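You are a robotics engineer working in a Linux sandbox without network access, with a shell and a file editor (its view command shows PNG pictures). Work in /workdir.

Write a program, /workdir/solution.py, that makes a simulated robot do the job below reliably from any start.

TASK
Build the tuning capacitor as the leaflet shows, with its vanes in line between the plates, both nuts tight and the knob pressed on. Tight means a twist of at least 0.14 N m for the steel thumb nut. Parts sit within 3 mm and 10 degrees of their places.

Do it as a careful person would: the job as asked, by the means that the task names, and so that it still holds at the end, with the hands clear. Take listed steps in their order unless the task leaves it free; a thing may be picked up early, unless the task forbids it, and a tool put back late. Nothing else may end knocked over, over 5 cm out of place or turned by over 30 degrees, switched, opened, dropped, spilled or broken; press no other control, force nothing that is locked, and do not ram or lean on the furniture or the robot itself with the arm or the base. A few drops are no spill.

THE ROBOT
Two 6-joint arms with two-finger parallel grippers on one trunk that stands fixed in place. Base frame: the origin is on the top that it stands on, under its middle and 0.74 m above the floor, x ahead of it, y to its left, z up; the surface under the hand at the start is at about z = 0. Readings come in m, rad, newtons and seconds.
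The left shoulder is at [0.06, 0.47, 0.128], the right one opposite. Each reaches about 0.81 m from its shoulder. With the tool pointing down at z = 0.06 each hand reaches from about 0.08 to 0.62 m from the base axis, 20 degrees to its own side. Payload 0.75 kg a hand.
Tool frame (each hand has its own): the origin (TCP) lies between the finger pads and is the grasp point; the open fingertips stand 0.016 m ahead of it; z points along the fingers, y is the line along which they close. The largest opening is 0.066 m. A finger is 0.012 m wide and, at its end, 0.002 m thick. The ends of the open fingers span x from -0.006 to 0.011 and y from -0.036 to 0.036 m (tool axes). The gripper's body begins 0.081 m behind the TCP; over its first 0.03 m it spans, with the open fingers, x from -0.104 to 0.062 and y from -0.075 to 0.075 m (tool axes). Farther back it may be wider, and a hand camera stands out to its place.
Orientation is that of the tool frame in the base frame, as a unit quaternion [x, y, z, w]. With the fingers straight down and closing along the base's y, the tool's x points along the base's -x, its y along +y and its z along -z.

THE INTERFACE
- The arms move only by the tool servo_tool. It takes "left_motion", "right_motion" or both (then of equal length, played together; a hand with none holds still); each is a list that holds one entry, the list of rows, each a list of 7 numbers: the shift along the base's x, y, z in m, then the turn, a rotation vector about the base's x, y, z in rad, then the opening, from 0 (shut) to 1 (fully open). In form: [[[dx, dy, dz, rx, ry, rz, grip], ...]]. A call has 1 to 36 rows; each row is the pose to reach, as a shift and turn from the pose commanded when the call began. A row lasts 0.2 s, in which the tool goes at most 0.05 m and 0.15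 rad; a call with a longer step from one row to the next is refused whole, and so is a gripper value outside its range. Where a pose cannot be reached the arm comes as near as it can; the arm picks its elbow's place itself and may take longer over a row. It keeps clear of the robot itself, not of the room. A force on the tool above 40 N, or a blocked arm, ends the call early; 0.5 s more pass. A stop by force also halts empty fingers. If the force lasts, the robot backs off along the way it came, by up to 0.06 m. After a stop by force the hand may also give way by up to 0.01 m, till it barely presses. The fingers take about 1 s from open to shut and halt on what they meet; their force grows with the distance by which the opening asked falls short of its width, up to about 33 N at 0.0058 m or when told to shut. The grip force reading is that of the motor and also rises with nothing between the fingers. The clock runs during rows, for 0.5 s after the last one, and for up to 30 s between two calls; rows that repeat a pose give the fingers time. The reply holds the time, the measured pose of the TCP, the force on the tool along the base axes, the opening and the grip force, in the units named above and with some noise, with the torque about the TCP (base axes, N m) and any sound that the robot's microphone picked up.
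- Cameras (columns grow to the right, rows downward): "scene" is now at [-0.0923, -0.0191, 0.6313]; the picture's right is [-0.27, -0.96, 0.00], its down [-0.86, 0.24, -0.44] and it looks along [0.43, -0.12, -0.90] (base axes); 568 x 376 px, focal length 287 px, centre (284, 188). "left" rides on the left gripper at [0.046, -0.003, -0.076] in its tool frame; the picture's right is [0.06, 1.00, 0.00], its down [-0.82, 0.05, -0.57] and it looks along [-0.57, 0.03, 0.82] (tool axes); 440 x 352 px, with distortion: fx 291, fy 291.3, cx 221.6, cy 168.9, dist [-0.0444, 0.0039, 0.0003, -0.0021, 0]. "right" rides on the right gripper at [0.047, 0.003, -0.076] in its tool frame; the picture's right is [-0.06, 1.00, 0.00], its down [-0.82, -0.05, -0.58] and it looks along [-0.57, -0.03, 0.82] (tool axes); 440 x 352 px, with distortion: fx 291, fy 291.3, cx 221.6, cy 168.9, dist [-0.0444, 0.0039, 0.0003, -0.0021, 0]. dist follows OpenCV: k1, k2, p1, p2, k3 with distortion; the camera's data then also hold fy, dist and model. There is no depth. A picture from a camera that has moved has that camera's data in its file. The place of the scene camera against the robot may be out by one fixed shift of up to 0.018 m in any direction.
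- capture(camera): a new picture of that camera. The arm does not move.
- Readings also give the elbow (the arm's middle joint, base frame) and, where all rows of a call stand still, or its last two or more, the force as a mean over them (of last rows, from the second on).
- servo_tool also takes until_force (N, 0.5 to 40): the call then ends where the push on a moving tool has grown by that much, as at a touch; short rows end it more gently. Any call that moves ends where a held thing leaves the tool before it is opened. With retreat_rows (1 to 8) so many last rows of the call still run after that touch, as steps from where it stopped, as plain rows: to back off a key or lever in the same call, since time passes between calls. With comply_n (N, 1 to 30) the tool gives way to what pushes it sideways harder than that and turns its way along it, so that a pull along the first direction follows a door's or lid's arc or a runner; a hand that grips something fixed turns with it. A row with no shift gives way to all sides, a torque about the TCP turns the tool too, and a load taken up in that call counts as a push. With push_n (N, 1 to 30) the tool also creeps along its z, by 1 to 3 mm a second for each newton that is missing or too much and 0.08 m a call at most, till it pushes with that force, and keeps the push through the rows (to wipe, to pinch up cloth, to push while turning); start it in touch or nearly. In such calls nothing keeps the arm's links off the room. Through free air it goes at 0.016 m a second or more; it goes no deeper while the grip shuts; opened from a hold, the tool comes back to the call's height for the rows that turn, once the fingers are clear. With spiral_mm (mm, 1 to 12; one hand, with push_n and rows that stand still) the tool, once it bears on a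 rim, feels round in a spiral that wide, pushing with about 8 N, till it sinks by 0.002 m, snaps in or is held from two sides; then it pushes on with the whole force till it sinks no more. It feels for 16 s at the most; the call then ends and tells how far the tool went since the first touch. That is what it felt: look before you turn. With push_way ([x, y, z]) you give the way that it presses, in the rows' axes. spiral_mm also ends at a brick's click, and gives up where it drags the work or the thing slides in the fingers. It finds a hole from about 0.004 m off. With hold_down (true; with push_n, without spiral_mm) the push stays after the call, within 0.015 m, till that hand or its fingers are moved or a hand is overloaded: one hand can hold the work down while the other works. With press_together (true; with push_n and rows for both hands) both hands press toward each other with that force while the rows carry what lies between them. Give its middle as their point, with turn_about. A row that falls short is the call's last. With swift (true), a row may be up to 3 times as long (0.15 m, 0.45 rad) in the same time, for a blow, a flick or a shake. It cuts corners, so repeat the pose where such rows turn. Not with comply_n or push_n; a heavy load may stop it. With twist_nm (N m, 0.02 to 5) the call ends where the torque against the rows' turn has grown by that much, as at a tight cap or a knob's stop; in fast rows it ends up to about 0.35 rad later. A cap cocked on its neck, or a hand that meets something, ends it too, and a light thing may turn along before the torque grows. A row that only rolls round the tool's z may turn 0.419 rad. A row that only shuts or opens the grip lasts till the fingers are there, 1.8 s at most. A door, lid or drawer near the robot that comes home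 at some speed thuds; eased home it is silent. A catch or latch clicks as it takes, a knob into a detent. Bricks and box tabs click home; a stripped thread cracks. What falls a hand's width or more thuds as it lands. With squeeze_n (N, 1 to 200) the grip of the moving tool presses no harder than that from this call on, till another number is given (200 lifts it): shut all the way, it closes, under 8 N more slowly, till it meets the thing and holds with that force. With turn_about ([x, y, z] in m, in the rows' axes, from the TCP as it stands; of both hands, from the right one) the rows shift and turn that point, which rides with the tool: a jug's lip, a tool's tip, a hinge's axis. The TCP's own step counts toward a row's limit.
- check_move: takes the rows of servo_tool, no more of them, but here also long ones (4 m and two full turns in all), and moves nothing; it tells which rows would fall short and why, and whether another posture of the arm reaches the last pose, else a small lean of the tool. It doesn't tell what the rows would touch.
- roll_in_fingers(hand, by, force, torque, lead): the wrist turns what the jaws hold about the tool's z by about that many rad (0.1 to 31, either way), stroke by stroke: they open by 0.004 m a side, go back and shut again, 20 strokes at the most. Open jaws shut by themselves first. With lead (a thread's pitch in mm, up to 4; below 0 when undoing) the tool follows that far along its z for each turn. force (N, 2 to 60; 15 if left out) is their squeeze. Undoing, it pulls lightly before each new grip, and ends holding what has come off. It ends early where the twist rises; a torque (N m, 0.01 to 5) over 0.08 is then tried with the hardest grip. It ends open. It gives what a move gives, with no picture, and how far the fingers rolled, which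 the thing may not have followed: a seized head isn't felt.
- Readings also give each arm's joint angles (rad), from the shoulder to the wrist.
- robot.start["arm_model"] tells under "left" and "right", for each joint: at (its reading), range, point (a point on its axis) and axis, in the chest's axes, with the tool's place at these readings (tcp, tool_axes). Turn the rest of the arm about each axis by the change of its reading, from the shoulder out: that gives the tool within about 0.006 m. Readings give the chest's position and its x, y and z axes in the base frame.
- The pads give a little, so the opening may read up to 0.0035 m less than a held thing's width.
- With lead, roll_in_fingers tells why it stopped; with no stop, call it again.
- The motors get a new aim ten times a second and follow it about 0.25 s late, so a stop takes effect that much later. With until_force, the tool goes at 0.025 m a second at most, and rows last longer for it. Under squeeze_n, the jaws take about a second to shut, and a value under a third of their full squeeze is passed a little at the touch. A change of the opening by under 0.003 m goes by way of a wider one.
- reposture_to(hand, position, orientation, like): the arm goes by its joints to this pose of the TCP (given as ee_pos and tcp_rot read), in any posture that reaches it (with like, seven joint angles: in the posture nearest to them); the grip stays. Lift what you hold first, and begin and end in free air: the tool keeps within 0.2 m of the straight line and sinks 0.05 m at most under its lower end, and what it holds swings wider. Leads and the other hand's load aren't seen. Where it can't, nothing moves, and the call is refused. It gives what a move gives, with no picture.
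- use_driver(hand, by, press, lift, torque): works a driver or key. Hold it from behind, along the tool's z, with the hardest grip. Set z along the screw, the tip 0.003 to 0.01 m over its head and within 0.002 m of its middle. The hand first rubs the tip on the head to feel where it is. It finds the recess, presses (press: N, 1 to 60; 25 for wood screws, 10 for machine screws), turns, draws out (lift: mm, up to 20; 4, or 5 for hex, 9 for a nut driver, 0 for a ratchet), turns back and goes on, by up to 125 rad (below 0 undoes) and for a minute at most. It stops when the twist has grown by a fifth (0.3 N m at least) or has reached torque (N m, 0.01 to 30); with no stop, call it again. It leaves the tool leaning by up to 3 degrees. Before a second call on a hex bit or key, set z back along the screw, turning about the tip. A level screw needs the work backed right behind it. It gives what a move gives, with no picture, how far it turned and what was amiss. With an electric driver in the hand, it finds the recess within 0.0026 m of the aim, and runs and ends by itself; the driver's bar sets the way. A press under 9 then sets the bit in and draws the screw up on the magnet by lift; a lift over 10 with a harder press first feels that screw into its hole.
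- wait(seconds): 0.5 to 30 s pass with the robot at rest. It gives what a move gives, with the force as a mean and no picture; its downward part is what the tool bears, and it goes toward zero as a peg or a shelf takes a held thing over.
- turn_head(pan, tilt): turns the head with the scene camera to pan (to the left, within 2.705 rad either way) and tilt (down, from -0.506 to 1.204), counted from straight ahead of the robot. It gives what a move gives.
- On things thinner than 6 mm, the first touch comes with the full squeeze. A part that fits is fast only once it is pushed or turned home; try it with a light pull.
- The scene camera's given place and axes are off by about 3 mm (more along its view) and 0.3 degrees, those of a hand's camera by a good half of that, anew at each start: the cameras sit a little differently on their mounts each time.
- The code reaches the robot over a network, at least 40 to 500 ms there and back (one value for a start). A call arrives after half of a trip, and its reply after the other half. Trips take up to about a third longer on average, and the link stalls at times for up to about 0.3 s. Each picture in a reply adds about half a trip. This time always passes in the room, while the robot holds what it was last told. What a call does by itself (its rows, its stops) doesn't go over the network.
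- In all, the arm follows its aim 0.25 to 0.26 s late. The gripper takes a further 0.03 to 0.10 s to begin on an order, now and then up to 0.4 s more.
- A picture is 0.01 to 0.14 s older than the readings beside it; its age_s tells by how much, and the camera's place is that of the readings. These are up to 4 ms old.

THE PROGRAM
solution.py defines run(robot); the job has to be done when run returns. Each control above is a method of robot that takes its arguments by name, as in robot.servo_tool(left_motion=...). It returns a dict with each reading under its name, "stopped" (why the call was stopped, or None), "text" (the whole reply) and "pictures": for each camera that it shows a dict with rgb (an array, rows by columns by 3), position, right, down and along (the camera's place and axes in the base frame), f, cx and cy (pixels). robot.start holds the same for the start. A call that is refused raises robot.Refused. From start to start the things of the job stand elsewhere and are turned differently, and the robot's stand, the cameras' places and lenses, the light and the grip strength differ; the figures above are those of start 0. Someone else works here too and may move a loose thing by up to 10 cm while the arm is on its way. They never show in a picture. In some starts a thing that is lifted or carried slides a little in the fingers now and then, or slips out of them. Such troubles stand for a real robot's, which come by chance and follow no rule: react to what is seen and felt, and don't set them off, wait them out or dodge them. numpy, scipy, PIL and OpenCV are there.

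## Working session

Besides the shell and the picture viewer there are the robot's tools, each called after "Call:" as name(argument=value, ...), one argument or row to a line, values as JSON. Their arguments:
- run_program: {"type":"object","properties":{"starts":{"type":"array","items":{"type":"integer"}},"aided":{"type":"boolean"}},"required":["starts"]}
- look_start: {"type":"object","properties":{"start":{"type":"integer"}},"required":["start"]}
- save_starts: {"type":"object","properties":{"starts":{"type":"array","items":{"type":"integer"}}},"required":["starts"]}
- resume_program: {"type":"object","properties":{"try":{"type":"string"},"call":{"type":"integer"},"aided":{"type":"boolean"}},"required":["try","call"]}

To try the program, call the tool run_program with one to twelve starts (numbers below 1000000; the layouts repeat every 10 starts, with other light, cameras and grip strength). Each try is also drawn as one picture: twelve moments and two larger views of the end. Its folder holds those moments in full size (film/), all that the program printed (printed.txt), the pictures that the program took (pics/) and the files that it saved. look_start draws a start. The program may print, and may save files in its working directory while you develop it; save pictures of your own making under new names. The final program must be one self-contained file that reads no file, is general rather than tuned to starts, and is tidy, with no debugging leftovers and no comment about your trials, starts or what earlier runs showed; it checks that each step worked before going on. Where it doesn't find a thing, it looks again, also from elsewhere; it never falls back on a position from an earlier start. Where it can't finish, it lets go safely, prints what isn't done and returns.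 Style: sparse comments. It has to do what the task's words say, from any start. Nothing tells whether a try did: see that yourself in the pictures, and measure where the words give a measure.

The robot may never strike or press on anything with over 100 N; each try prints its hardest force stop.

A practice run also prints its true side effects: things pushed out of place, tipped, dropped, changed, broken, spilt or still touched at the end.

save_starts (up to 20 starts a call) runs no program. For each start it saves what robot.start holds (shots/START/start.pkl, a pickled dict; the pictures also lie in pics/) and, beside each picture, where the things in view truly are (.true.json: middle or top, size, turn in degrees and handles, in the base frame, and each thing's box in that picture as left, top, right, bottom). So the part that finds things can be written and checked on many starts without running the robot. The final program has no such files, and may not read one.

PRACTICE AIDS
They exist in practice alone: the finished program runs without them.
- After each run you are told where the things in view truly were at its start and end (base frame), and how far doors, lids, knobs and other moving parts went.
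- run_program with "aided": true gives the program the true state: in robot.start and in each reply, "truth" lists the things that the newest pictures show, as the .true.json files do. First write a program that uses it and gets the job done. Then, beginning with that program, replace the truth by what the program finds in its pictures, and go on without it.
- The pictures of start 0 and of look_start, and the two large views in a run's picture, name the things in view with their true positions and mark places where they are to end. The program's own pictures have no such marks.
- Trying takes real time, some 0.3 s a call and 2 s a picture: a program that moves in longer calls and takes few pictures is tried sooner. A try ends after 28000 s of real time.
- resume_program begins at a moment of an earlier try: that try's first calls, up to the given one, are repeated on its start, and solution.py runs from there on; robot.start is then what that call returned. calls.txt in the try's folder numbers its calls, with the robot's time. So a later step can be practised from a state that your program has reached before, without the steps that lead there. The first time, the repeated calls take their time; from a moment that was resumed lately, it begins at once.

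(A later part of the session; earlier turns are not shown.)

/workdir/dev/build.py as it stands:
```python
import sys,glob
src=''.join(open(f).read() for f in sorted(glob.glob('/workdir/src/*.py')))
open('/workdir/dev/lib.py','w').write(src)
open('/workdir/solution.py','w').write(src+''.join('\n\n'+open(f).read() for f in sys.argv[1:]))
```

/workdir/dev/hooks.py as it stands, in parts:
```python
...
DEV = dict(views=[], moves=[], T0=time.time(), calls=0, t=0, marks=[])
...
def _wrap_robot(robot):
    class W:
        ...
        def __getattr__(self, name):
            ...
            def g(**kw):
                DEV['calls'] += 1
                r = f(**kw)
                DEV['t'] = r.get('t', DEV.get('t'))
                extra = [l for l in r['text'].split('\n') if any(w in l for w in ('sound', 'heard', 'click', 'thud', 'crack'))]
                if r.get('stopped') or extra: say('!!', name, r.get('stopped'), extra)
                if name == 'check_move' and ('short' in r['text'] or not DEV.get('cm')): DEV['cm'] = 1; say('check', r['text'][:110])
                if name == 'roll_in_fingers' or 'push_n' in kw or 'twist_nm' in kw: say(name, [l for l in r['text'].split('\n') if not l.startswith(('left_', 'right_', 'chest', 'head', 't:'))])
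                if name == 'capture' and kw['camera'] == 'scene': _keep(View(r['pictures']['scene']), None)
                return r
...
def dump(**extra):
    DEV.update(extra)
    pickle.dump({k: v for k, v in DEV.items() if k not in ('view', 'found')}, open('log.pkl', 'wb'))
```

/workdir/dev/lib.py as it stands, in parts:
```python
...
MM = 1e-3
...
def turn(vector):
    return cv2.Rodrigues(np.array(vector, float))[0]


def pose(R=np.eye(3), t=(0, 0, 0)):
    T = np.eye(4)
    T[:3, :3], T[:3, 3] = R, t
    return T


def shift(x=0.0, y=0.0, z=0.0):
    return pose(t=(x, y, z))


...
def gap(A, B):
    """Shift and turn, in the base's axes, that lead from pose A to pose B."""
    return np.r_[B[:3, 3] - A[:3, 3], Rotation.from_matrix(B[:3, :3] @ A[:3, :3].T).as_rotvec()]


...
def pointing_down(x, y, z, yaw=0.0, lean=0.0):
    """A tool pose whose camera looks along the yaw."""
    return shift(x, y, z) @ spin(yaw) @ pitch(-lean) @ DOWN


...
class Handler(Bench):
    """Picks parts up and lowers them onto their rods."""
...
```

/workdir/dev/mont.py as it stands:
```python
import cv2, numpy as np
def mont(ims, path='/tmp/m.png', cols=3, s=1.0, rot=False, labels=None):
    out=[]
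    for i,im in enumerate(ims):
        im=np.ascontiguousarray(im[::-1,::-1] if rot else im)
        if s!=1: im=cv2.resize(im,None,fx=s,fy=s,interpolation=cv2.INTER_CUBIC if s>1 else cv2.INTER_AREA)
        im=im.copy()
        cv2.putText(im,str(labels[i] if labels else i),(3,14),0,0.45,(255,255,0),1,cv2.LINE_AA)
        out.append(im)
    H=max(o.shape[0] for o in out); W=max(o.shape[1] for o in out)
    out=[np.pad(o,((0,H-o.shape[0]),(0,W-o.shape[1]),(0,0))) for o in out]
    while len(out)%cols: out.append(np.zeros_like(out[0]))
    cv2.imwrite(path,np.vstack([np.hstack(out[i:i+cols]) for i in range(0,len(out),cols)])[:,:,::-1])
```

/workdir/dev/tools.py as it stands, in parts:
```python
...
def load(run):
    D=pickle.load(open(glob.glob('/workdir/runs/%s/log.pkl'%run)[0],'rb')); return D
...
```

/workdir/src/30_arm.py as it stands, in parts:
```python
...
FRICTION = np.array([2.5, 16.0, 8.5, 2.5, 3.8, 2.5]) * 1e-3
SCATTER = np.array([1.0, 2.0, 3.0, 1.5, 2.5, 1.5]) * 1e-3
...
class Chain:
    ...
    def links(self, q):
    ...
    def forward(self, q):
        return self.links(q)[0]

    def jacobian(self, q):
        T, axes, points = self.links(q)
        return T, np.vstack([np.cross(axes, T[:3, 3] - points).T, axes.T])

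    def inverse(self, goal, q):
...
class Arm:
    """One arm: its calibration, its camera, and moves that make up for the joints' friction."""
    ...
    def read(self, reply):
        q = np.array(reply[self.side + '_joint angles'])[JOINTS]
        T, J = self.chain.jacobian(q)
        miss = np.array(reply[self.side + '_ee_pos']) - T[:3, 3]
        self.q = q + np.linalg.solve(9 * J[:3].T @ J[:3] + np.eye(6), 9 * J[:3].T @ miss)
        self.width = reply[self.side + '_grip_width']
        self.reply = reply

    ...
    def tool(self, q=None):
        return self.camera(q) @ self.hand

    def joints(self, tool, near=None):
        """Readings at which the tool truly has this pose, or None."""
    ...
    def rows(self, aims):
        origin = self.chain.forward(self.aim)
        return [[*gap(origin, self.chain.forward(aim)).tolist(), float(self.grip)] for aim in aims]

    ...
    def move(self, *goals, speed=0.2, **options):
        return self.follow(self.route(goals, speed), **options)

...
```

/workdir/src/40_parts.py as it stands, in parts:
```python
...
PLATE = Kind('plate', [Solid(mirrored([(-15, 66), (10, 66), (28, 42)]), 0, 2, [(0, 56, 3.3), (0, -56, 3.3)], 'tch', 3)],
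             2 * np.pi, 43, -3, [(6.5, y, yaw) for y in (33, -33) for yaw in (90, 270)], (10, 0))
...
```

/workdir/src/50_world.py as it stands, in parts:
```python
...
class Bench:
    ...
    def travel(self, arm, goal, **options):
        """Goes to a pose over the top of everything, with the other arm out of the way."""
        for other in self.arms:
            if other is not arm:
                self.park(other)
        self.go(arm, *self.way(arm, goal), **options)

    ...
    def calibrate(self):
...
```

```bash
cd /workdir && cat > dev/an8.py <<'E'
exec(open('/workdir/dev/tools.py').read())
np.set_printoptions(precision=1)
def aims_of(m):
    before, last, lead, aims = m['q0'], m['q0'], np.zeros(6), []
    for q in m['path']:
        moving = np.abs(q - last) > np.where(lead == 0, 0.5 * SCATTER, np.where((q - last) * lead > 0, 0, SCATTER))
        lead = np.where(moving, np.sign(q - last) * FRICTION, lead)
        last = np.where(moving, q, last)
    return last+lead,lead
out={}
for st in (0,3,6,9):
    S=pickle.load(open(f'shots/{st}/start.pkl','rb'))
    class Rb: start=S
    D=load(f'007_start{st}')
    for side in('left','right'):
        A=Arm(Rb,side); C=A.chain.forward(A.q); prev=A.aim; X=[]
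        for m in D['moves']:
            if m['side']!=side: continue
            aim,lead=aims_of(m)
            for g in (gap(A.chain.forward(prev),A.chain.forward(m['aim0'])),gap(A.chain.forward(m['aim0']),A.chain.forward(aim))):
                C=pose(turn(g[3:])@C[:3,:3],C[:3,3]+g[:3])
            prev=m['aim']
            qc=A.chain.inverse(C,m['q']); T,ax,pt=A.chain.links(m['q'])
            if qc is None: continue
            tau=-np.cross(ax[:3],pt[4]-pt[:3])@m['F']
            J=A.chain.jacobian(m['q'])[1]
            X.append(np.r_[(qc-m['q'])*1e3,tau,J[2,1:3],lead[:3]*1e3,(m['path'][-1]-m['q0'])[:3]*1e3,m['call'],bool(m['kw'].get('contact')),(aim-m['q'])[:3]*1e3])
        X=np.array(X); out[st,side]=X
        if len(X)<20: continue
        for j in range(3):
            B=np.c_[X[:,6+j],np.ones(len(X))]; c=np.linalg.lstsq(B,X[:,j],rcond=None)[0]
            B2=np.c_[B,X[:,9:11]]; c2=np.linalg.lstsq(B2,X[:,j],rcond=None)[0]
            print(st,side,len(X),'J%d'%(j+1),'sd %.1f'%X[:,j].std(),c,'res %.2f'%(X[:,j]-B@c).std(),c2,'res %.2f'%(X[:,j]-B2@c2).std())
np.set_printoptions(precision=2)
for x in out[0,'left']: print(int(x[17]),int(x[18]),'true lead',x[:3],'tau',x[6:9],'lever',x[9:11],'dir',x[11:14].round(),'tally lead',x[19:22].round(1))
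pickle.dump(out,open('/tmp/an8.pkl','wb'))
E
python3 dev/an8.py
```

```text
0 left 26 J1 sd 10.6 [14.2 -6.4] res 9.81 [   9.2  -64.6   43.  -275.9] res 6.52
0 left 26 J2 sd 25.8 [ 9.6 -5.8] res 15.88 [ 9.1 38.9 91.7 24.8] res 11.25
0 left 26 J3 sd 18.9 [ 1.1 27.1] res 18.87 [  1.6   2.9 -34.5 -35.2] res 18.29
0 right 26 J1 sd 6.9 [-1.6  1.6] res 6.91 [  3.4  14.5  78.8 -54.8] res 3.82
0 right 26 J2 sd 16.9 [ 6.8 -4.1] res 7.84 [   7.1  -24.8   24.  -101.9] res 7.38
0 right 26 J3 sd 11.3 [1.8 1.1] res 10.67 [  2.2  75.8  66.1 172.1] res 9.78
3 left 25 J1 sd 2.9 [ 2.2 -0. ] res 2.72 [  1.7  -5.4  12.9 -38.4] res 2.34
3 left 25 J2 sd 25.2 [  9.4 -19.3] res 15.27 [  10.5  -27.7  127.5 -225.7] res 7.72
3 left 25 J3 sd 18.6 [ 2.3 23. ] res 18.24 [  3.3  17.7 -90.1 119.3] res 15.61
6 right 70 J1 sd 5.0 [ 3.7 -0.5] res 4.91 [  4.3  -1.2  13.1 -21.2] res 4.82
6 right 70 J2 sd 18.5 [ 7.9 -5.7] res 5.63 [  8.   -5.7  27.  -38.6] res 5.28
6 right 70 J3 sd 10.0 [ 3.1 -8.3] res 8.14 [ 3.2 22.7 63.6 18.5] res 6.35
9 right 79 J1 sd 9.0 [ 5.1 -4.4] res 8.84 [  4.6 -22.6 -10.7 -51.7] res 8.53
9 right 79 J2 sd 18.2 [ 8.4 -0.2] res 10.87 [  7.6  52.3  65.8 108.2] res 5.86
9 right 79 J3 sd 8.6 [ 2.6 -4.4] res 7.49 [  2.8 -19.2  22.6 -80.1] res 7.25
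1 0 true lead [ 11.95 -12.98  38.03] tau [-0.13 -1.93  1.23] lever [-0.19 -0.3 ] dir [ -2. -16.   8.] tally lead [ 12. -13.  38.]
7 0 true lead [9.62 8.84 2.41] tau [ 0.44  0.87 -2.39] lever [-0.46 -0.3 ] dir [ 2. 16. -8.] tally lead [  6.8   2.9 -14.8]
9 0 true lead [ -4.21  16.39 -14.15] tau [ 0.26  1.75 -1.27] lever [-0.52 -0.28] dir [ 2. 16. -8.] tally lead [-8.7  7.7 -2.8]
11 0 true lead [  6.73 -40.22  86.76] tau [ 0.25  1.71 -1.22] lever [-0.52 -0.27] dir [-2. 16. -8.] tally lead [  4.5 -53.8 113.7]
13 0 true lead [ 14.07 -13.31  16.34] tau [ 0.41 -2.24  1.65] lever [-0.4  -0.35] dir [  2. -16.   8.] tally lead [-10.5 -14.1  22.6]
15 0 true lead [ 8.51 12.99  1.22] tau [0.37 1.86 0.52] lever [-0.5  -0.29] dir [ 2. 16.  8.] tally lead [-1.   4.3  8.2]
17 0 true lead [18.56 -4.67 32.59] tau [-0.19 -1.61  1.37] lever [-0.18 -0.29] dir [ -2. -16.   8.] tally lead [-9.4 -3.3 41.1]
70 0 true lead [-10.56   3.73  19.58] tau [ 0.08  1.67 -1.36] lever [-0.33 -0.28] dir [ 2. 16. -8.] tally lead [ 7.4 -4.8  5.8]
73 0 true lead [-19.43  22.45  21.45] tau [0.08 1.71 1.75] lever [-0.3  -0.23] dir [-2. 16.  8.] tally lead [-4.  22.7  1.4]
75 0 true lead [-17.89 -10.42  27.03] tau [-0.28 -1.84  2.01] lever [-0.29 -0.23] dir [ -2. -16.   8.] tally lead [ -0.2 -16.4  12.4]
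77 0 true lead [-18.39  23.2   19.88] tau [-0.26  1.86  1.72] lever [-0.29 -0.22] dir [ 2. 16.  8.] tally lead [-1.5 16.4  5.2]
78 0 true lead [-15.85   6.14   6.77] tau [-0.32 -0.51 -2.17] lever [-0.29 -0.22] dir [-2.  0. -8.] tally lead [ 2.6 -0.5 -7.5]
79 0 true lead [-12.5    7.03  14.45] tau [ 0.   -1.42 -0.25] lever [-0.29 -0.22] dir [2. 0. 0.] tally lead [ 3.5  0.4 -0. ]
80 0 true lead [-16.93  25.43  21.62] tau [0.01 1.61 2.03] lever [-0.29 -0.22] dir [ 2. 16.  8.] tally lead [-1.1 17.8  8.3]
83 0 true lead [-12.56 -23.44  19.69] tau [ 0.08 -3.05 -2.5 ] lever [-0.29 -0.28] dir [  0. -16.  -8.] tally lead [  4.6 -20.8  -2.2]
84 0 true lead [ -9.42 -37.74  51.35] tau [ 0.38 -1.47  1.22] lever [-0.52 -0.29] dir [ -2. -16.   8.] tally lead [  1.3 -22.1   4.2]
86 0 true lead [ -7.26 -44.13  34.49] tau [-0.25 -3.37  1.17] lever [-0.52 -0.29] dir [  2. -16.   8.] tally lead [  0.1 -24.9  -5.4]
88 0 true lead [-10.1  -49.49  33.32] tau [-0.51 -4.15 -1.62] lever [-0.52 -0.29] dir [ -2. -16.  -8.] tally lead [ -1.7 -25.5   0.4]
89 0 true lead [ -6.42 -50.16  45.36] tau [ 0.22 -2.77  0.07] lever [-0.52 -0.29] dir [  2. -16.   8.] tally lead [  1.7 -21.7  10.3]
90 0 true lead [-11.66 -48.67  43.52] tau [-0.4  -4.2  -0.77] lever [-0.52 -0.29] dir [ -2. -16.   8.] tally lead [ -3.3 -18.5   8.2]
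91 0 true lead [-11.74 -48.71  35.82] tau [-0.12 -3.1  -1.8 ] lever [-0.52 -0.29] dir [ -2. -16.   0.] tally lead [ -3.  -17.8   0.2]
92 0 true lead [-12.13 -47.93  38.65] tau [-0.51 -2.8  -0.3 ] lever [-0.52 -0.29] dir [ -2. -16.   0.] tally lead [ -3.3 -16.5   3. ]
93 1 true lead [-10.2  -30.08  33.85] tau [-0.15 -1.45  0.85] lever [-0.52 -0.29] dir [-2.  0.  8.] tally lead [-1.2  1.8 -1.9]
95 1 true lead [-9.16 -8.75 36.03] tau [0.26 1.16 1.69] lever [-0.52 -0.29] dir [ 0. 16.  8.] tally lead [-0.2 23.2  0.1]
97 1 true lead [-9.51  2.34 27.34] tau [0.41 1.49 1.86] lever [-0.51 -0.29] dir [ 0. 16.  8.] tally lead [-0.5 34.2 -8.7]
99 1 true lead [-11.78  12.04  16.56] tau [-0.2   1.53  1.97] lever [-0.52 -0.29] dir [-2. 16.  8.] tally lead [ -2.7  43.8 -19.8]
```

```bash
cd /workdir && python3 - <<'E'
import re
s=open('dev/hooks.py').read()
s=s.replace("""                DEV['t'] = r.get('t', DEV.get('t'))
""","""                DEV['t'] = r.get('t', DEV.get('t'))
                if name not in ('capture', 'check_move'): DEV.setdefault('raw', []).append(dict(call=DEV['calls'], name=name, kw=kw, tag=DEV.get('tag'), r={k: v for k, v in r.items() if k not in ('pictures', 'text', 'truth')}))
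""")
open('dev/hooks.py','w').write(s)
E
cat > dev/exp5.py <<'E'
def run(robot):
    robot = _wrap_robot(robot)
    try: go(robot)
    except Exception: traceback.print_exc(file=sys.stdout)
    finally: dump(); print('\n' * 1500)
def go(robot):
    f = round(robot.start['pictures']['scene']['f'])
    h = Handler(robot)
    h.calibrate()
    L, R = h.arms
    arm = L if f in (287, 281) else R
    grip = PLATE.grips[0]
    for g in PLATE.grips[:2]:
        if arm.joints(h.foot @ shift(.011, 0, .05) @ g) is not None and abs(arm.joints(h.foot @ shift(.011, 0, .05) @ g)[5]) < 1.5: grip = g
    def goal(z): return h.foot @ shift(.011, 0, z * MM) @ grip
    if arm is R:
        def goal(z): return h.foot @ pointing_down(.011, -.02, z * MM, 0)
    DEV['tag'] = 'go'
    h.travel(arm, goal(135), grip=0.049, rest=3)
    for rep in range(2):
        DEV['tag'] = 'down'
        for z in range(120, 40, -15): arm.move(goal(z), speed=.06, contact=True, rest=3 * rep)
        DEV['tag'] = 'up'
        for z in range(60, 140, 15): arm.move(goal(z), speed=.06, contact=True, rest=3 * rep)
    arm.move(goal(170))
    for j, size in enumerate((2, 8, 4, 3, 3, 3)):
        DEV['tag'] = 'j%d' % j
        for d in [1] * 7 + [-1] * 7:
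            aim = arm.aim + np.eye(6)[j] * d * size * 1e-3
            arm.read(robot.servo_tool(**{arm.side + '_motion': [arm.rows([aim] * 4)]})); arm.aim = aim
    DEV['tag'] = 'far'
    for x, y, z, yaw in ((.1, .15, .2, 0), (.35, .1, .2, 1), (.2, .3, .2, -1), (.2, -.1, .2, 0), (.1, .15, .2, 0), (.2, -.1, .2, 0)):
        s = 1 if arm is L else -1
        arm.move(pointing_down(x, y * s, z, yaw - s * 1.2), rest=3)
        for dz in (.02, -.02): arm.move(shift(z=dz) @ arm.tool(), rest=3)
E
python3 dev/build.py dev/hooks.py dev/exp5.py
```

```text
(no output)
```

Call:
run_program(
  starts=[0,3,6],
)

```text
start 0: the program ran to its end; ended at 289 s after 147 calls; force stops 0; side effects: none; picture: runs/008_start0/film.png
truly, at the start (base frame, m): square shaft middle [0.329, -0.192, 0.068], turned -90.0 degrees; fixed plate middle [0.099, 0.144, 0.02], turned -90.0 degrees; brass sleeve middle [0.373, -0.145, 0.016], turned 88.0 degrees; brass sleeve middle [0.197, -0.206, 0.016], turned 6.0 degrees; fixed plate middle [0.179, 0.144, 0.02], turned -90.0 degrees; brass sleeve middle [0.238, 0.047, 0.016], turned -110.0 degrees; brass sleeve middle [0.04, -0.229, 0.007], turned -177.0 degrees; fixed plate middle [0.259, 0.144, 0.02], turned -90.0 degrees; brass sleeve middle [0.291, 0.027, 0.016], turned 149.0 degrees; brass sleeve middle [0.131, -0.217, 0.016], turned -119.0 degrees; fixed plate middle [0.339, 0.144, 0.02], turned -90.0 degrees; brass sleeve middle [0.23, -0.394, 0.007], turned -46.0 degrees; brass sleeve middle [-0.002, -0.282, 0.007], turned -113.0 degrees; copper vane middle [0.109, -0.302, 0.017], turned -90.0 degrees; copper vane middle [0.197, -0.302, 0.017], turned -90.0 degrees; copper vane middle [0.285, -0.302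, 0.017], turned -90.0 degrees
truly, at the end (base frame, m): square shaft middle [0.329, -0.192, 0.068], turned -90.0 degrees; fixed plate middle [0.099, 0.144, 0.02], turned -90.0 degrees; brass sleeve middle [0.373, -0.145, 0.016], turned 88.0 degrees; brass sleeve middle [0.197, -0.206, 0.016], turned 6.0 degrees; fixed plate middle [0.179, 0.144, 0.02], turned -90.0 degrees; brass sleeve middle [0.238, 0.047, 0.016], turned -110.0 degrees; brass sleeve middle [0.04, -0.229, 0.007], turned -177.0 degrees; fixed plate middle [0.259, 0.144, 0.02], turned -90.0 degrees; brass sleeve middle [0.291, 0.027, 0.016], turned 149.0 degrees; brass sleeve middle [0.131, -0.217, 0.016], turned -119.0 degrees; fixed plate middle [0.339, 0.144, 0.02], turned -90.0 degrees; brass sleeve middle [0.23, -0.394, 0.007], turned -46.0 degrees; brass sleeve middle [-0.002, -0.282, 0.007], turned -113.0 degrees; copper vane middle [0.109, -0.302, 0.017], turned -90.0 degrees; copper vane middle [0.197, -0.302, 0.017], turned -90.0 degrees; copper vane middle [0.285, -0.302, 0.017], turned -90.0 degrees
 -7.74 -9.75  0.63] F [  2.4 -12.7   1.8]
[142 274s]    move z 194.2 miss [-1.1   0.16 -5.79 19.24 -1.02  0.26] F [-11.9  14.8  -7.4]
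[145 284s]    move z 207.8 miss [-0.64  1.6   7.84  0.07 36.17  4.7 ] F [ 5.9 -7.6  2.4]
Traceback (most recent call last):
  File "solution.py", line 1342, in run
    try: go(robot)
         ~~^^^^^^^
  File "solution.py", line 1373, in go
    arm.move(pointing_down(x, y * s, z, yaw - s * 1.2), rest=3)
    ~~~~~~~~^^^^^^^^^^^^^^^^^^^^^^^^^^^^^^^^^^^^^^^^^^^^^^^^^^^
  File "solution.py", line 594, in move
    return self.follow(self.route(goals, speed), **options)
                       ~~~~~~~~~~^^^^^^^^^^^^^^
  File "solution.py", line 590, in route
    path += self.line(goal, speed, path[-1] if path else None)
            ~~~~~~~~~^^^^^^^^^^^^^^^^^^^^^^^^^^^^^^^^^^^^^^^^^
  File "solution.py", line 576, in line
    raise Trouble(f'the {self.side} arm cannot reach {goal[:3, 3].round(3)}')
<run_path>.Trouble: the left arm cannot reach [ 0.2 -0.1  0.2]

start 3: the program ran to its end; ended at 283 s after 147 calls; force stops 0; side effects: none; picture: runs/008_start3/film.png
truly, at the start (base frame, m): square shaft middle [0.329, -0.192, 0.068], turned -90.0 degrees; fixed plate middle [0.099, 0.144, 0.02], turned -90.0 degrees; brass sleeve middle [0.171, 0.042, 0.016], turned -89.0 degrees; brass sleeve middle [0.237, -0.384, 0.007], turned -133.0 degrees; fixed plate middle [0.179, 0.144, 0.02], turned -90.0 degrees; brass sleeve middle [-0.031, 0.1, 0.007], turned -94.0 degrees; brass sleeve middle [0.372, -0.155, 0.016], turned 138.0 degrees; fixed plate middle [0.259, 0.144, 0.02], turned -90.0 degrees; brass sleeve middle [0.325, -0.221, 0.016], turned -3.0 degrees; brass sleeve middle [0.108, -0.211, 0.016], turned -135.0 degrees; fixed plate middle [0.339, 0.144, 0.02], turned -90.0 degrees; brass sleeve middle [0.016, -0.182, 0.007], turned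 -66.0 degrees; brass sleeve middle [0.378, -0.249, 0.016], turned 103.0 degrees; copper vane middle [0.109, -0.302, 0.017], turned -90.0 degrees; copper vane middle [0.197, -0.302, 0.017], turned -90.0 degrees; copper vane middle [0.285, -0.302, 0.017], turned -90.0 degrees
truly, at the end (base frame, m): square shaft middle [0.329, -0.192, 0.068], turned -90.0 degrees; fixed plate middle [0.099, 0.144, 0.02], turned -90.0 degrees; brass sleeve middle [0.171, 0.042, 0.016], turned -89.0 degrees; brass sleeve middle [0.237, -0.384, 0.007], turned -133.0 degrees; fixed plate middle [0.179, 0.144, 0.02], turned -90.0 degrees; brass sleeve middle [-0.031, 0.1, 0.007], turned -94.0 degrees; brass sleeve middle [0.372, -0.155, 0.016], turned 138.0 degrees; fixed plate middle [0.259, 0.144, 0.02], turned -90.0 degrees; brass sleeve middle [0.325, -0.221, 0.016], turned -3.0 degrees; brass sleeve middle [0.108, -0.211, 0.016], turned -135.0 degrees; fixed plate middle [0.339, 0.144, 0.02], turned -90.0 degrees; brass sleeve middle [0.016, -0.182, 0.007], turned -66.0 degrees; brass sleeve middle [0.378, -0.249, 0.016], turned 103.0 degrees; copper vane middle [0.109, -0.302, 0.017], turned -90.0 degrees; copper vane middle [0.197, -0.302, 0.017], turned -90.0 degrees; copper vane middle [0.285, -0.302, 0.017], turned -90.0 degrees
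  3.65  5.95] F [ -9.8  27.4 -10.3]
[139 260s]    move z 205.2 miss [ -0.71   0.05   5.22   0.05 -14.77   0.72] F [  3.5 -15.    4.1]
[145 278s]    move z 208.2 miss [ 0.78  3.25  8.24 -1.62 37.14  0.1 ] F [ 7.1 -9.7  3.6]
Traceback (most recent call last):
  File "solution.py", line 1342, in run
    try: go(robot)
         ~~^^^^^^^
  File "solution.py", line 1373, in go
    arm.move(pointing_down(x, y * s, z, yaw - s * 1.2), rest=3)
    ~~~~~~~~^^^^^^^^^^^^^^^^^^^^^^^^^^^^^^^^^^^^^^^^^^^^^^^^^^^
  File "solution.py", line 594, in move
    return self.follow(self.route(goals, speed), **options)
                       ~~~~~~~~~~^^^^^^^^^^^^^^
  File "solution.py", line 590, in route
    path += self.line(goal, speed, path[-1] if path else None)
            ~~~~~~~~~^^^^^^^^^^^^^^^^^^^^^^^^^^^^^^^^^^^^^^^^^
  File "solution.py", line 576, in line
    raise Trouble(f'the {self.side} arm cannot reach {goal[:3, 3].round(3)}')
<run_path>.Trouble: the left arm cannot reach [ 0.2 -0.1  0.2]

start 6: the program ran to its end; ended at 266 s after 146 calls; force stops 0; side effects: none; picture: runs/008_start6/film.png
truly, at the start (base frame, m): square shaft middle [0.329, -0.192, 0.068], turned -90.0 degrees; fixed plate middle [0.099, 0.144, 0.02], turned -90.0 degrees; brass sleeve middle [0.362, -0.167, 0.016], turned -97.0 degrees; brass sleeve middle [0.155, -0.195, 0.016], turned 67.0 degrees; fixed plate middle [0.179, 0.144, 0.02], turned -90.0 degrees; brass sleeve middle [0.4, -0.238, 0.007], turned -94.0 degrees; brass sleeve middle [0.277, -0.216, 0.016], turned 79.0 degrees; fixed plate middle [0.259, 0.144, 0.02], turned -90.0 degrees; brass sleeve middle [0.376, -0.321, 0.016], turned 87.0 degrees; brass sleeve middle [0.339, -0.315, 0.016], turned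 -54.0 degrees; fixed plate middle [0.339, 0.144, 0.02], turned -90.0 degrees; brass sleeve middle [0.094, 0.044, 0.016], turned -151.0 degrees; brass sleeve middle [0.047, -0.142, 0.007], turned 101.0 degrees; copper vane middle [0.109, -0.302, 0.017], turned -90.0 degrees; copper vane middle [0.197, -0.302, 0.017], turned -90.0 degrees; copper vane middle [0.285, -0.302, 0.017], turned -90.0 degrees
truly, at the end (base frame, m): square shaft middle [0.329, -0.192, 0.068], turned -90.0 degrees; fixed plate middle [0.099, 0.144, 0.02], turned -90.0 degrees; brass sleeve middle [0.362, -0.167, 0.016], turned -97.0 degrees; brass sleeve middle [0.155, -0.195, 0.016], turned 67.0 degrees; fixed plate middle [0.179, 0.144, 0.02], turned -90.0 degrees; brass sleeve middle [0.4, -0.238, 0.007], turned -94.0 degrees; brass sleeve middle [0.277, -0.216, 0.016], turned 79.0 degrees; fixed plate middle [0.259, 0.144, 0.02], turned -90.0 degrees; brass sleeve middle [0.376, -0.321, 0.016], turned 87.0 degrees; brass sleeve middle [0.339, -0.315, 0.016], turned -54.0 degrees; fixed plate middle [0.339, 0.144, 0.02], turned -90.0 degrees; brass sleeve middle [0.094, 0.044, 0.016], turned -151.0 degrees; copper vane middle [0.109, -0.302, 0.017], turned -90.0 degrees; copper vane middle [0.197, -0.302, 0.017], turned -90.0 degrees; copper vane middle [0.285, -0.302, 0.017], turned -90.0 degrees; white end plate middle [0.322, -0.064, 0.022], turned -90.0 degrees
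4.07  -0.31  -1.47] F [-0.5  0.4 -8. ]
[52 118s]    move z 140.3 miss [  1.16   0.24  -3.58 -16.89   0.57  -1.91] F [-0.5  0.  -7.6]
[144 262s]    move z 208.4 miss [ -1.    -1.99   8.39 -32.35 -11.57  -3.92] F [7.6 9.4 3.3]
Traceback (most recent call last):
  File "solution.py", line 1342, in run
    try: go(robot)
         ~~^^^^^^^
  File "solution.py", line 1373, in go
    arm.move(pointing_down(x, y * s, z, yaw - s * 1.2), rest=3)
    ~~~~~~~~^^^^^^^^^^^^^^^^^^^^^^^^^^^^^^^^^^^^^^^^^^^^^^^^^^^
  File "solution.py", line 594, in move
    return self.follow(self.route(goals, speed), **options)
                       ~~~~~~~~~~^^^^^^^^^^^^^^
  File "solution.py", line 590, in route
    path += self.line(goal, speed, path[-1] if path else None)
            ~~~~~~~~~^^^^^^^^^^^^^^^^^^^^^^^^^^^^^^^^^^^^^^^^^
  File "solution.py", line 576, in line
    raise Trouble(f'the {self.side} arm cannot reach {goal[:3, 3].round(3)}')
<run_path>.Trouble: the right arm cannot reach [0.2 0.1 0.2]
```

```bash
cd /workdir && cat > dev/an9.py <<'E'
exec(open('/workdir/dev/tools.py').read())
def table(run,st,side):
    S=pickle.load(open(f'shots/{st}/start.pkl','rb'))
    class Rb: start=S
    D=load(run); A=Arm(Rb,side); C=A.chain.forward(A.q); X=[]
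    for e in D['raw']:
        if side+'_motion' not in e['kw']: continue
        g=np.array(e['kw'][side+'_motion'][0][-1]); C=pose(turn(g[3:6])@C[:3,:3],C[:3,3]+g[:3])
        A.read(e['r']); q=A.q; qc=A.chain.inverse(C,q)
        if qc is None: continue
        F=np.array(e['r'][side+'_wrist_force']); M=np.array(e['r'][side+'_torque'])
        T,ax,pt=A.chain.links(q); J=A.chain.jacobian(q)[1]
        X.append(dict(call=e['call'],tag=e['tag'],q=q,qc=qc,F=F,M=M,full=-J.T@np.r_[F,M],wc=-np.cross(ax[:3],pt[4]-pt[:3])@F,ax=ax,pos=T[:3,3],dx=gap(T,C),J=J,t=e['r']['t']))
    return X
if __name__=='__main__':
  f=lambda v,p='%6.1f':' '.join(p%x for x in v)
  X=table(sys.argv[1],int(sys.argv[2]),sys.argv[3])
  for x in X:
    if int(sys.argv[4])<=x['call']<=int(sys.argv[5]): print(x['call'],x['tag'],'z%4.0f'%(x['pos'][2]*1e3),'lead',f((x['qc']-x['q'])*1e3),'|full',f(x['full'],'%5.2f'),'|M',f(x['M'],'%5.2f'))
E
python3 dev/an9.py 008_start0 0 left 27 140
```

```text
29 go z 156 lead    9.3  -14.7   27.2  -21.6  -31.4    5.9 |full -0.34  2.55  3.71  0.05  2.21  0.01 |M  0.38 -0.01 -0.01
30 down z 139 lead    9.6  -18.2   27.1  -26.7  -32.4    9.6 |full -0.23  2.18  4.23 -0.14  2.86  0.06 |M  0.30  0.23 -0.04
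31 down z 121 lead    6.8  -16.5   15.7  -23.6  -27.2    5.7 |full  0.25  1.20  3.14  0.06  2.25  0.03 |M  0.25  0.17 -0.02
32 down z 107 lead    9.3  -11.3   10.5  -23.9  -22.3    6.8 |full -0.07  2.38  4.82 -0.04  3.08 -0.03 |M  0.34  0.18  0.05
33 down z  87 lead    7.9   17.1   -1.6  -23.8  -16.1    7.8 |full -0.30  1.59  0.28 -0.15 -0.77 -0.05 |M  0.28  0.11  0.06
34 down z  70 lead   11.1   12.3    0.2  -26.9  -18.4   11.9 |full -0.21  2.14  2.65 -0.11  1.07 -0.03 |M  0.34  0.16  0.05
35 down z  62 lead    9.8   -8.4    5.4  -23.8  -21.7   13.8 |full -0.17  1.54  4.09 -0.02  2.64  0.05 |M  0.37  0.16 -0.03
36 up z  71 lead    9.3  -21.0  -10.1  -24.1  -13.0   13.6 |full  0.04 -3.36 -3.00 -0.09 -0.76  0.02 |M -0.36 -0.04 -0.03
37 up z  86 lead    6.6  -30.5    6.5  -19.8  -22.1   13.6 |full  0.18 -3.54 -3.03 -0.05 -0.69  0.05 |M -0.42 -0.05 -0.06
38 up z  98 lead    6.3  -32.2   -1.2  -18.0  -15.3   11.5 |full  0.04 -3.83 -2.31  0.05  0.06 -0.01 |M -0.24 -0.17 -0.01
39 up z 113 lead    8.1  -35.7    4.9  -20.1  -21.5   10.4 |full  0.42 -3.68 -2.22  0.06  0.11  0.04 |M -0.36 -0.04 -0.05
40 up z 129 lead   11.0  -37.0   11.1  -22.0  -22.2    9.3 |full  0.09 -2.90 -0.69 -0.09  1.07 -0.04 |M -0.15  0.04  0.04
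41 up z 147 lead   10.9  -34.1   14.2  -27.1  -23.3    8.2 |full -0.14 -3.45 -2.91 -0.20 -0.82  0.05 |M -0.37  0.00 -0.05
42 down z 131 lead   10.9  -34.3   29.3  -25.0  -34.5    9.5 |full  0.20  1.64  5.69  0.13  4.68  0.03 |M  0.35  0.14 -0.01
43 down z 115 lead   10.9  -31.6   20.2  -20.0  -29.1   10.6 |full  0.29  2.11  6.11  0.32  4.64  0.03 |M  0.38  0.01 -0.02
44 down z 102 lead   10.6  -26.6   17.5  -22.1  -29.5   11.7 |full -0.27  1.97  5.65  0.12  4.11  0.09 |M  0.42  0.02 -0.08
45 down z  89 lead    9.5  -17.2   10.2  -20.9  -23.6   11.8 |full  0.13  1.66  4.85  0.01  3.44 -0.01 |M  0.28  0.21  0.03
46 down z  80 lead    6.6    8.0   14.4  -19.9  -26.7   13.7 |full  0.31  2.55  2.00  0.05  0.27 -0.00 |M  0.33  0.21  0.02
47 down z  57 lead    7.7   13.7    5.4  -20.2  -24.7   12.6 |full -0.64  2.84  2.44 -0.22  0.53  0.02 |M  0.32  0.14 -0.01
48 up z  70 lead   10.6  -24.1   -7.8  -20.3  -12.9   10.8 |full -0.17  0.46  3.82  0.05  3.04  0.03 |M  0.36  0.06 -0.02
49 up z  86 lead   10.2  -33.0    9.7  -23.4  -23.5   12.6 |full  0.53 -0.78  2.04  0.31  2.16  0.01 |M  0.32  0.01 -0.01
50 up z  99 lead   10.2  -34.1    6.4  -25.3  -25.9   11.6 |full  0.35 -3.83 -1.94 -0.02  0.49 -0.02 |M -0.40 -0.02  0.01
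51 up z 114 lead   10.6  -26.6   -7.5  -20.2  -12.9   10.4 |full  0.22 -3.30 -2.05  0.12  0.07  0.03 |M -0.33 -0.17 -0.05
52 up z 136 lead   10.9  -27.9   19.7  -22.1  -27.5    9.3 |full  0.06 -0.40  0.83  0.11  0.93  0.02 |M  0.30  0.02 -0.01
53 up z 153 lead   11.0  -25.9   22.9  -25.1  -30.0    8.2 |full  0.08 -3.45 -4.06 -0.10 -2.06 -0.02 |M -0.36 -0.05  0.01
54 up z 183 lead    7.7   -7.2   28.8  -20.2  -31.3    5.5 |full  0.03 -3.39 -5.98 -0.09 -4.95  0.05 |M -0.38 -0.09 -0.06
55 j0 z 183 lead    7.8  -10.6   33.9  -18.5  -33.0    5.5 |full  0.44 -0.83 -2.20  0.11 -2.15  0.06 |M -0.08  0.01 -0.06
56 j0 z 183 lead    6.3  -13.7   41.4  -18.3  -38.1    2.5 |full  0.18 -2.93 -5.66 -0.04 -4.93  0.08 |M -0.38 -0.08 -0.09
57 j0 z 183 lead    6.4  -18.6   48.5  -18.3  -42.1    0.5 |full  0.28 -3.16 -5.90  0.01 -5.13  0.06 |M -0.37 -0.09 -0.07
58 j0 z 183 lead    7.6  -17.1   46.3  -18.6  -40.1   -1.5 |full  0.36  1.65  0.86  0.12 -0.20  0.04 |M  0.32  0.14 -0.03
59 j0 z 181 lead    9.7  -16.8   37.8  -23.6  -32.8    4.5 |full -0.04  3.26  3.53 -0.02  2.03 -0.02 |M  0.31  0.15  0.03
60 j0 z 179 lead   11.2  -16.5   32.6  -23.4  -31.3    4.5 |full  0.41  3.30  3.61  0.15  2.07  0.01 |M  0.36  0.16  0.01
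61 j0 z 179 lead   10.8  -16.9   32.5  -23.5  -31.3    2.5 |full  0.25  1.54  1.81  0.08  1.08  0.05 |M  0.27  0.13 -0.04
62 j0 z 179 lead    8.8  -16.2   30.4  -23.5  -30.0    2.5 |full -0.32  2.73  3.38 -0.10  2.18  0.03 |M  0.35  0.14 -0.02
63 j0 z 178 lead    6.9  -16.5   29.6  -23.5  -29.5    2.5 |full -0.73  2.60  3.51 -0.27  2.46  0.00 |M  0.27  0.14  0.01
64 j0 z 178 lead    6.8  -16.9   30.4  -23.5  -30.1    2.5 |full -0.26  1.00  1.24 -0.14  0.84 -0.02 |M  0.01  0.07  0.03
65 j0 z 177 lead    6.6  -15.8   23.5  -23.2  -28.0    4.5 |full -0.30  2.20  3.40 -0.10  2.59  0.01 |M  0.25  0.11  0.00
66 j0 z 177 lead    6.5  -17.0   25.5  -22.3  -29.7    5.5 |full -0.34 -0.16 -0.77 -0.17 -0.81  0.04 |M -0.10  0.02 -0.04
67 j0 z 177 lead    8.9  -17.2   27.0  -23.5  -30.1    5.5 |full -0.49 -0.03 -0.30 -0.08 -0.33  0.02 |M  0.00 -0.11 -0.03
68 j0 z 178 lead    7.6  -18.4   32.3  -23.2  -33.2    5.5 |full  0.07 -3.44 -5.15  0.02 -3.91 -0.01 |M -0.34 -0.17 -0.01
69 j1 z 178 lead    7.6   -8.9   28.9  -23.2  -31.1    5.5 |full  0.09  2.66  3.01  0.03  1.75 -0.00 |M  0.36  0.16  0.02
70 j1 z 176 lead    7.3   -0.8   23.3  -20.3  -27.5    5.5 |full -0.20  0.84  0.21 -0.15 -0.30  0.03 |M -0.06  0.08 -0.02
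71 j1 z 176 lead    7.3    6.5   21.4  -22.2  -26.0    5.5 |full -0.17  3.03  2.40  0.07  0.76 -0.03 |M  0.32  0.00  0.03
72 j1 z 168 lead    7.8   -2.5   26.8  -22.0  -31.0    5.5 |full -0.21 -1.68 -3.68 -0.18 -3.42  0.01 |M -0.04  0.05 -0.01
73 j1 z 165 lead    8.7   -1.5   26.8  -22.3  -30.8    5.5 |full  0.22 -1.12 -2.71  0.11 -2.62 -0.06 |M  0.05 -0.06  0.05
74 j1 z 161 lead    8.7   -0.6   26.7  -22.3  -30.6    5.5 |full -0.11 -0.27 -1.45  0.02 -1.73 -0.08 |M  0.27 -0.01  0.08
75 j1 z 158 lead    8.8    3.6   24.3  -23.2  -27.4    5.4 |full  0.09  2.69  2.17  0.13  0.67 -0.04 |M  0.39  0.05  0.04
76 j1 z 156 lead    8.9   -9.0   26.6  -23.2  -30.5    5.5 |full  0.10  1.27  1.06  0.00  0.27 -0.00 |M  0.38  0.17  0.02
77 j1 z 158 lead    8.8  -18.9   35.3  -23.3  -38.1    5.5 |full  0.27 -3.09 -5.14 -0.00 -4.15  0.06 |M -0.35 -0.06 -0.07
78 j1 z 156 lead    8.5  -24.2   22.7  -22.4  -25.5    5.5 |full  0.57  1.70  3.60  0.23  3.19  0.04 |M  0.26  0.11 -0.03
79 j1 z 160 lead    7.5  -34.9   42.5  -22.1  -40.3    5.5 |full  0.07 -1.63 -1.33 -0.05 -0.52  0.03 |M -0.07  0.04 -0.03
80 j1 z 157 lead    7.7  -39.6   25.4  -23.1  -27.6    5.5 |full -0.29  1.13  4.44  0.04  4.64 -0.00 |M  0.27 -0.02  0.00
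81 j1 z 158 lead    7.1  -45.9   27.1  -23.4  -28.0    5.5 |full  0.64 -2.32 -0.81  0.09  0.64  0.01 |M -0.14  0.08  0.00
82 j1 z 161 lead    6.9  -53.8   36.0  -22.5  -33.4    5.5 |full  0.03 -3.83 -2.18 -0.11  0.07  0.02 |M -0.36 -0.03 -0.02
83 j2 z 163 lead    6.9  -46.5   36.0  -22.5  -32.7    5.5 |full  0.06  2.36  5.85  0.03  5.57  0.04 |M  0.27  0.15 -0.02
84 j2 z 163 lead    6.7  -44.7   34.2  -22.5  -27.9    5.5 |full -0.10  2.55  6.20  0.03  5.80  0.02 |M  0.37  0.13 -0.01
85 j2 z 163 lead    6.8  -41.0   31.3  -22.5  -27.5    5.5 |full -0.42  2.76  6.24  0.00  5.74 -0.03 |M  0.23 -0.02  0.03
86 j2 z 163 lead    7.1  -38.9   31.0  -22.3  -27.2    5.5 |full -0.02  0.13  2.66 -0.03  3.35 -0.02 |M -0.34 -0.06  0.01
87 j2 z 160 lead    6.9  -36.0   18.8  -22.4  -22.1    5.5 |full  0.02  2.50  6.24  0.01  5.73  0.02 |M  0.33  0.18  0.00
88 j2 z 159 lead    6.9  -33.9   17.1  -22.4  -19.9    5.5 |full  0.00  1.08  4.30  0.15  4.47 -0.02 |M  0.06 -0.09  0.01
89 j2 z 160 lead    6.9  -33.8   22.8  -22.4  -26.6    5.5 |full -0.02 -2.14 -1.21 -0.09  0.18  0.03 |M -0.41 -0.06 -0.04
90 j2 z 160 lead    7.0  -33.8   21.2  -22.3  -28.9    5.5 |full -0.13 -1.14  0.20  0.00  1.00 -0.05 |M  0.06 -0.05  0.04
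91 j2 z 164 lead    7.7  -33.3   27.8  -22.1  -30.1    5.5 |full -0.02  1.53  4.00  0.11  3.68 -0.05 |M  0.39  0.04  0.05
92 j2 z 165 lead    7.5  -34.4   32.2  -22.2  -32.8    5.5 |full -0.37 -1.57 -1.09 -0.07 -0.29 -0.05 |M  0.08 -0.07  0.04
93 j2 z 169 lead    7.7  -34.5   39.9  -23.1  -37.5    5.5 |full -0.14 -0.24  0.45 -0.07  0.71 -0.04 |M  0.03  0.03  0.04
94 j2 z 166 lead    8.6  -32.3   23.5  -23.6  -25.8    5.5 |full -0.36  2.61  5.58  0.02  4.93 -0.06 |M  0.39  0.02  0.06
95 j2 z 166 lead    8.6  -32.8   21.8  -23.6  -27.8    5.5 |full -0.52 -0.46  0.89 -0.15  1.45 -0.03 |M -0.05 -0.06  0.02
96 j2 z 170 lead    8.8  -34.5   32.4  -23.5  -35.0    5.5 |full -0.14 -3.01 -2.93 -0.03 -1.51 -0.01 |M -0.15 -0.12  0.00
97 j3 z 171 lead    8.8  -33.7   33.7  -20.5  -35.0    5.5 |full  0.11 -2.32 -2.18  0.07 -1.05 -0.01 |M -0.15 -0.11  0.00
98 j3 z 171 lead    8.5  -34.4   36.1  -17.7  -35.3    5.4 |full -0.04 -3.24 -3.63  0.02 -2.19 -0.01 |M -0.25 -0.17 -0.01
99 j3 z 171 lead    8.5  -32.4   34.1  -23.7  -31.3    5.4 |full  0.40  1.35  3.21  0.28  2.92 -0.04 |M  0.40  0.00  0.04
100 j3 z 172 lead    8.5  -31.5   33.6  -20.7  -31.1    5.3 |full -0.29  1.06  2.87 -0.01  2.71 -0.03 |M  0.36  0.03  0.03
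101 j3 z 171 lead    8.5  -30.9   32.0  -17.7  -30.8    5.3 |full -0.00  1.65  3.66  0.07  3.27 -0.01 |M  0.41  0.08  0.02
102 j3 z 175 lead    8.5  -33.3   49.6  -19.7  -42.0    5.2 |full -0.03 -3.51 -4.35  0.06 -2.93 -0.04 |M -0.31 -0.21  0.03
103 j3 z 173 lead    9.0  -31.1   39.1  -22.5  -34.4    4.2 |full -0.69  2.28  4.45 -0.14  3.87 -0.03 |M  0.37  0.01  0.03
104 j3 z 171 lead    9.0  -29.2   28.8  -25.5  -27.9    4.2 |full -0.28  2.40  4.76  0.01  4.12 -0.01 |M  0.39  0.02  0.01
105 j3 z 172 lead    9.5  -30.7   32.2  -28.3  -29.8    4.3 |full -0.20 -1.37 -1.52  0.01 -0.95 -0.07 |M  0.00 -0.11  0.06
106 j3 z 174 lead    9.4  -31.4   40.6  -29.4  -38.2    5.3 |full -0.20 -3.71 -4.34 -0.16 -2.72  0.03 |M -0.42 -0.06 -0.03
107 j3 z 172 lead    9.6  -29.0   30.0  -21.3  -27.9    5.4 |full -0.10  2.31  4.72  0.07  4.15 -0.04 |M  0.36  0.04  0.04
108 j3 z 171 lead    9.5  -28.3   26.6  -24.3  -26.4    5.4 |full -0.64  2.71  5.18 -0.11  4.43 -0.03 |M  0.38  0.03  0.03
109 j3 z 171 lead   10.4  -28.3   26.9  -27.7  -28.0    5.5 |full  0.01  0.78  2.27 -0.02  2.24 -0.01 |M  0.10  0.07  0.02
110 j3 z 171 lead   10.6  -28.0   26.7  -30.6  -26.6    5.5 |full  0.05  0.65  2.03 -0.02  2.05 -0.03 |M  0.07  0.07  0.04
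111 j4 z 173 lead   10.5  -28.8   33.9  -27.7  -33.3    5.5 |full  0.05 -4.07 -4.48 -0.10 -2.62  0.01 |M -0.40 -0.06 -0.02
112 j4 z 174 lead   10.6  -28.6   35.7  -27.6  -31.9    5.4 |full -0.16 -2.68 -3.30 -0.18 -2.13 -0.00 |M -0.35 -0.02  0.00
113 j4 z 174 lead    9.5  -26.5   31.6  -23.3  -26.8    5.3 |full  0.40  2.42  4.22  0.10  3.59 -0.01 |M  0.04  0.11  0.02
114 j4 z 173 lead    9.1  -26.1   28.6  -23.4  -24.0    5.3 |full  0.24  2.03  4.41  0.06  4.08  0.04 |M  0.02  0.10 -0.03
115 j4 z 174 lead    8.9  -26.1   29.7  -23.5  -24.7    5.2 |full -0.22 -0.55  0.33 -0.00  0.98 -0.03 |M -0.37 -0.20  0.01
116 j4 z 172 lead    9.0  -24.0   19.5  -23.5  -19.9    5.1 |full  0.34  2.74  4.99  0.26  4.15  0.00 |M  0.32  0.02  0.00
117 j4 z 172 lead    7.2  -23.8   19.6  -22.4  -18.6    5.0 |full  0.38  0.70  2.03  0.10  2.20  0.06 |M -0.38 -0.05 -0.07
118 j4 z 173 lead    6.9  -25.5   26.6  -20.5  -29.1    5.1 |full  0.13 -3.60 -4.02 -0.11 -2.34  0.07 |M -0.39 -0.01 -0.07
119 j4 z 176 lead    6.8  -25.9   36.9  -20.5  -38.6    5.2 |full  0.04 -3.27 -4.42 -0.13 -3.14  0.06 |M -0.35 -0.01 -0.06
120 j4 z 175 lead    6.7  -23.8   29.9  -20.6  -29.8    5.3 |full -0.00  2.51  4.44 -0.02  3.64  0.04 |M  0.34  0.20 -0.02
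121 j4 z 175 lead    6.3  -25.8   35.7  -20.4  -34.2    5.3 |full  0.38 -4.02 -5.06 -0.02 -3.44  0.04 |M -0.30  0.00 -0.04
122 j4 z 179 lead    5.9  -27.7   51.0  -20.5  -44.2    5.4 |full  0.24 -3.38 -5.19  0.00 -4.08  0.03 |M -0.36 -0.09 -0.04
123 j4 z 179 lead    6.2  -27.6   51.1  -22.4  -47.1    5.5 |full -0.36 -1.47 -1.96 -0.06 -1.54 -0.06 |M  0.18 -0.05  0.06
124 j4 z 170 lead    6.5  -22.1    9.4  -22.3  -17.3    5.5 |full  0.04  2.95  5.56  0.05  4.67  0.01 |M  0.31  0.13  0.00
125 j5 z 172 lead    6.6  -24.1   21.7  -22.3  -26.0    3.5 |full -0.16 -3.26 -3.74 -0.13 -2.23  0.06 |M -0.37 -0.09 -0.07
126 j5 z 172 lead    6.7  -23.5   21.8  -22.3  -25.9    6.5 |full -0.16 -1.79 -1.31 -0.11 -0.34  0.05 |M -0.14  0.00 -0.05
127 j5 z 172 lead    6.7  -21.9   15.9  -22.4  -22.7    9.5 |full -0.93  2.89  4.97 -0.33  4.00  0.03 |M  0.34  0.17 -0.01
128 j5 z 172 lead    6.8  -21.7   16.0  -22.4  -23.3    5.5 |full -0.07 -0.10  1.35 -0.09  1.64  0.02 |M  0.18  0.14 -0.01
129 j5 z 172 lead    6.8  -20.5   15.2  -22.5  -22.2    8.5 |full -0.23  0.42  1.53 -0.08  1.52  0.01 |M  0.18  0.07  0.00
130 j5 z 172 lead    6.8  -20.2   15.1  -22.5  -22.1    6.5 |full -0.37  0.33  1.18 -0.15  1.16  0.04 |M  0.14  0.08 -0.03
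131 j5 z 172 lead    6.9  -19.9   15.2  -22.6  -21.8    9.5 |full -0.10 -0.38  0.21 -0.05  0.50  0.04 |M  0.04  0.03 -0.04
132 j5 z 173 lead    6.8  -20.5   16.7  -22.5  -22.5    6.5 |full -0.17 -1.48 -0.95 -0.10 -0.13  0.06 |M -0.09  0.00 -0.06
133 j5 z 173 lead    6.8  -20.4   17.2  -22.5  -23.3    3.5 |full -0.02 -0.80 -0.41 -0.03  0.08  0.05 |M -0.09  0.00 -0.05
134 j5 z 173 lead    6.6  -19.9   17.8  -22.5  -23.4    0.5 |full -0.68 -0.84 -0.28 -0.28  0.24  0.04 |M -0.05  0.02 -0.04
135 j5 z 173 lead    6.5  -19.8   18.0  -20.8  -23.6   -2.5 |full  0.09 -0.28 -0.08 -0.01  0.11  0.03 |M -0.06  0.03 -0.03
136 j5 z 174 lead    7.2  -20.1   20.0  -25.5  -23.9   -0.5 |full -0.39 -0.94 -0.60 -0.05 -0.07 -0.03 |M -0.04 -0.12  0.02
137 j5 z 174 lead    7.4  -19.3   19.8  -25.4  -23.7   -3.5 |full -0.25 -0.93 -0.50 -0.02  0.02 -0.08 |M  0.02 -0.09  0.07
138 j5 z 175 lead    7.4  -20.7   27.1  -20.3  -30.2    0.5 |full -0.14 -2.56 -3.12 -0.14 -2.00  0.01 |M -0.28 -0.04 -0.02
139 far z 205 lead   16.1   -8.4   24.5  -17.4  -20.9   21.5 |full  0.11 -0.07  3.82  0.18  2.91  0.03 |M -0.35 -0.04 -0.04
140 far z 226 lead   10.3   -8.8    7.8  -16.4  -17.0   10.5 |full  0.20 -2.04 -2.03  0.13  0.34 -0.04 |M -0.37 -0.13  0.02
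```

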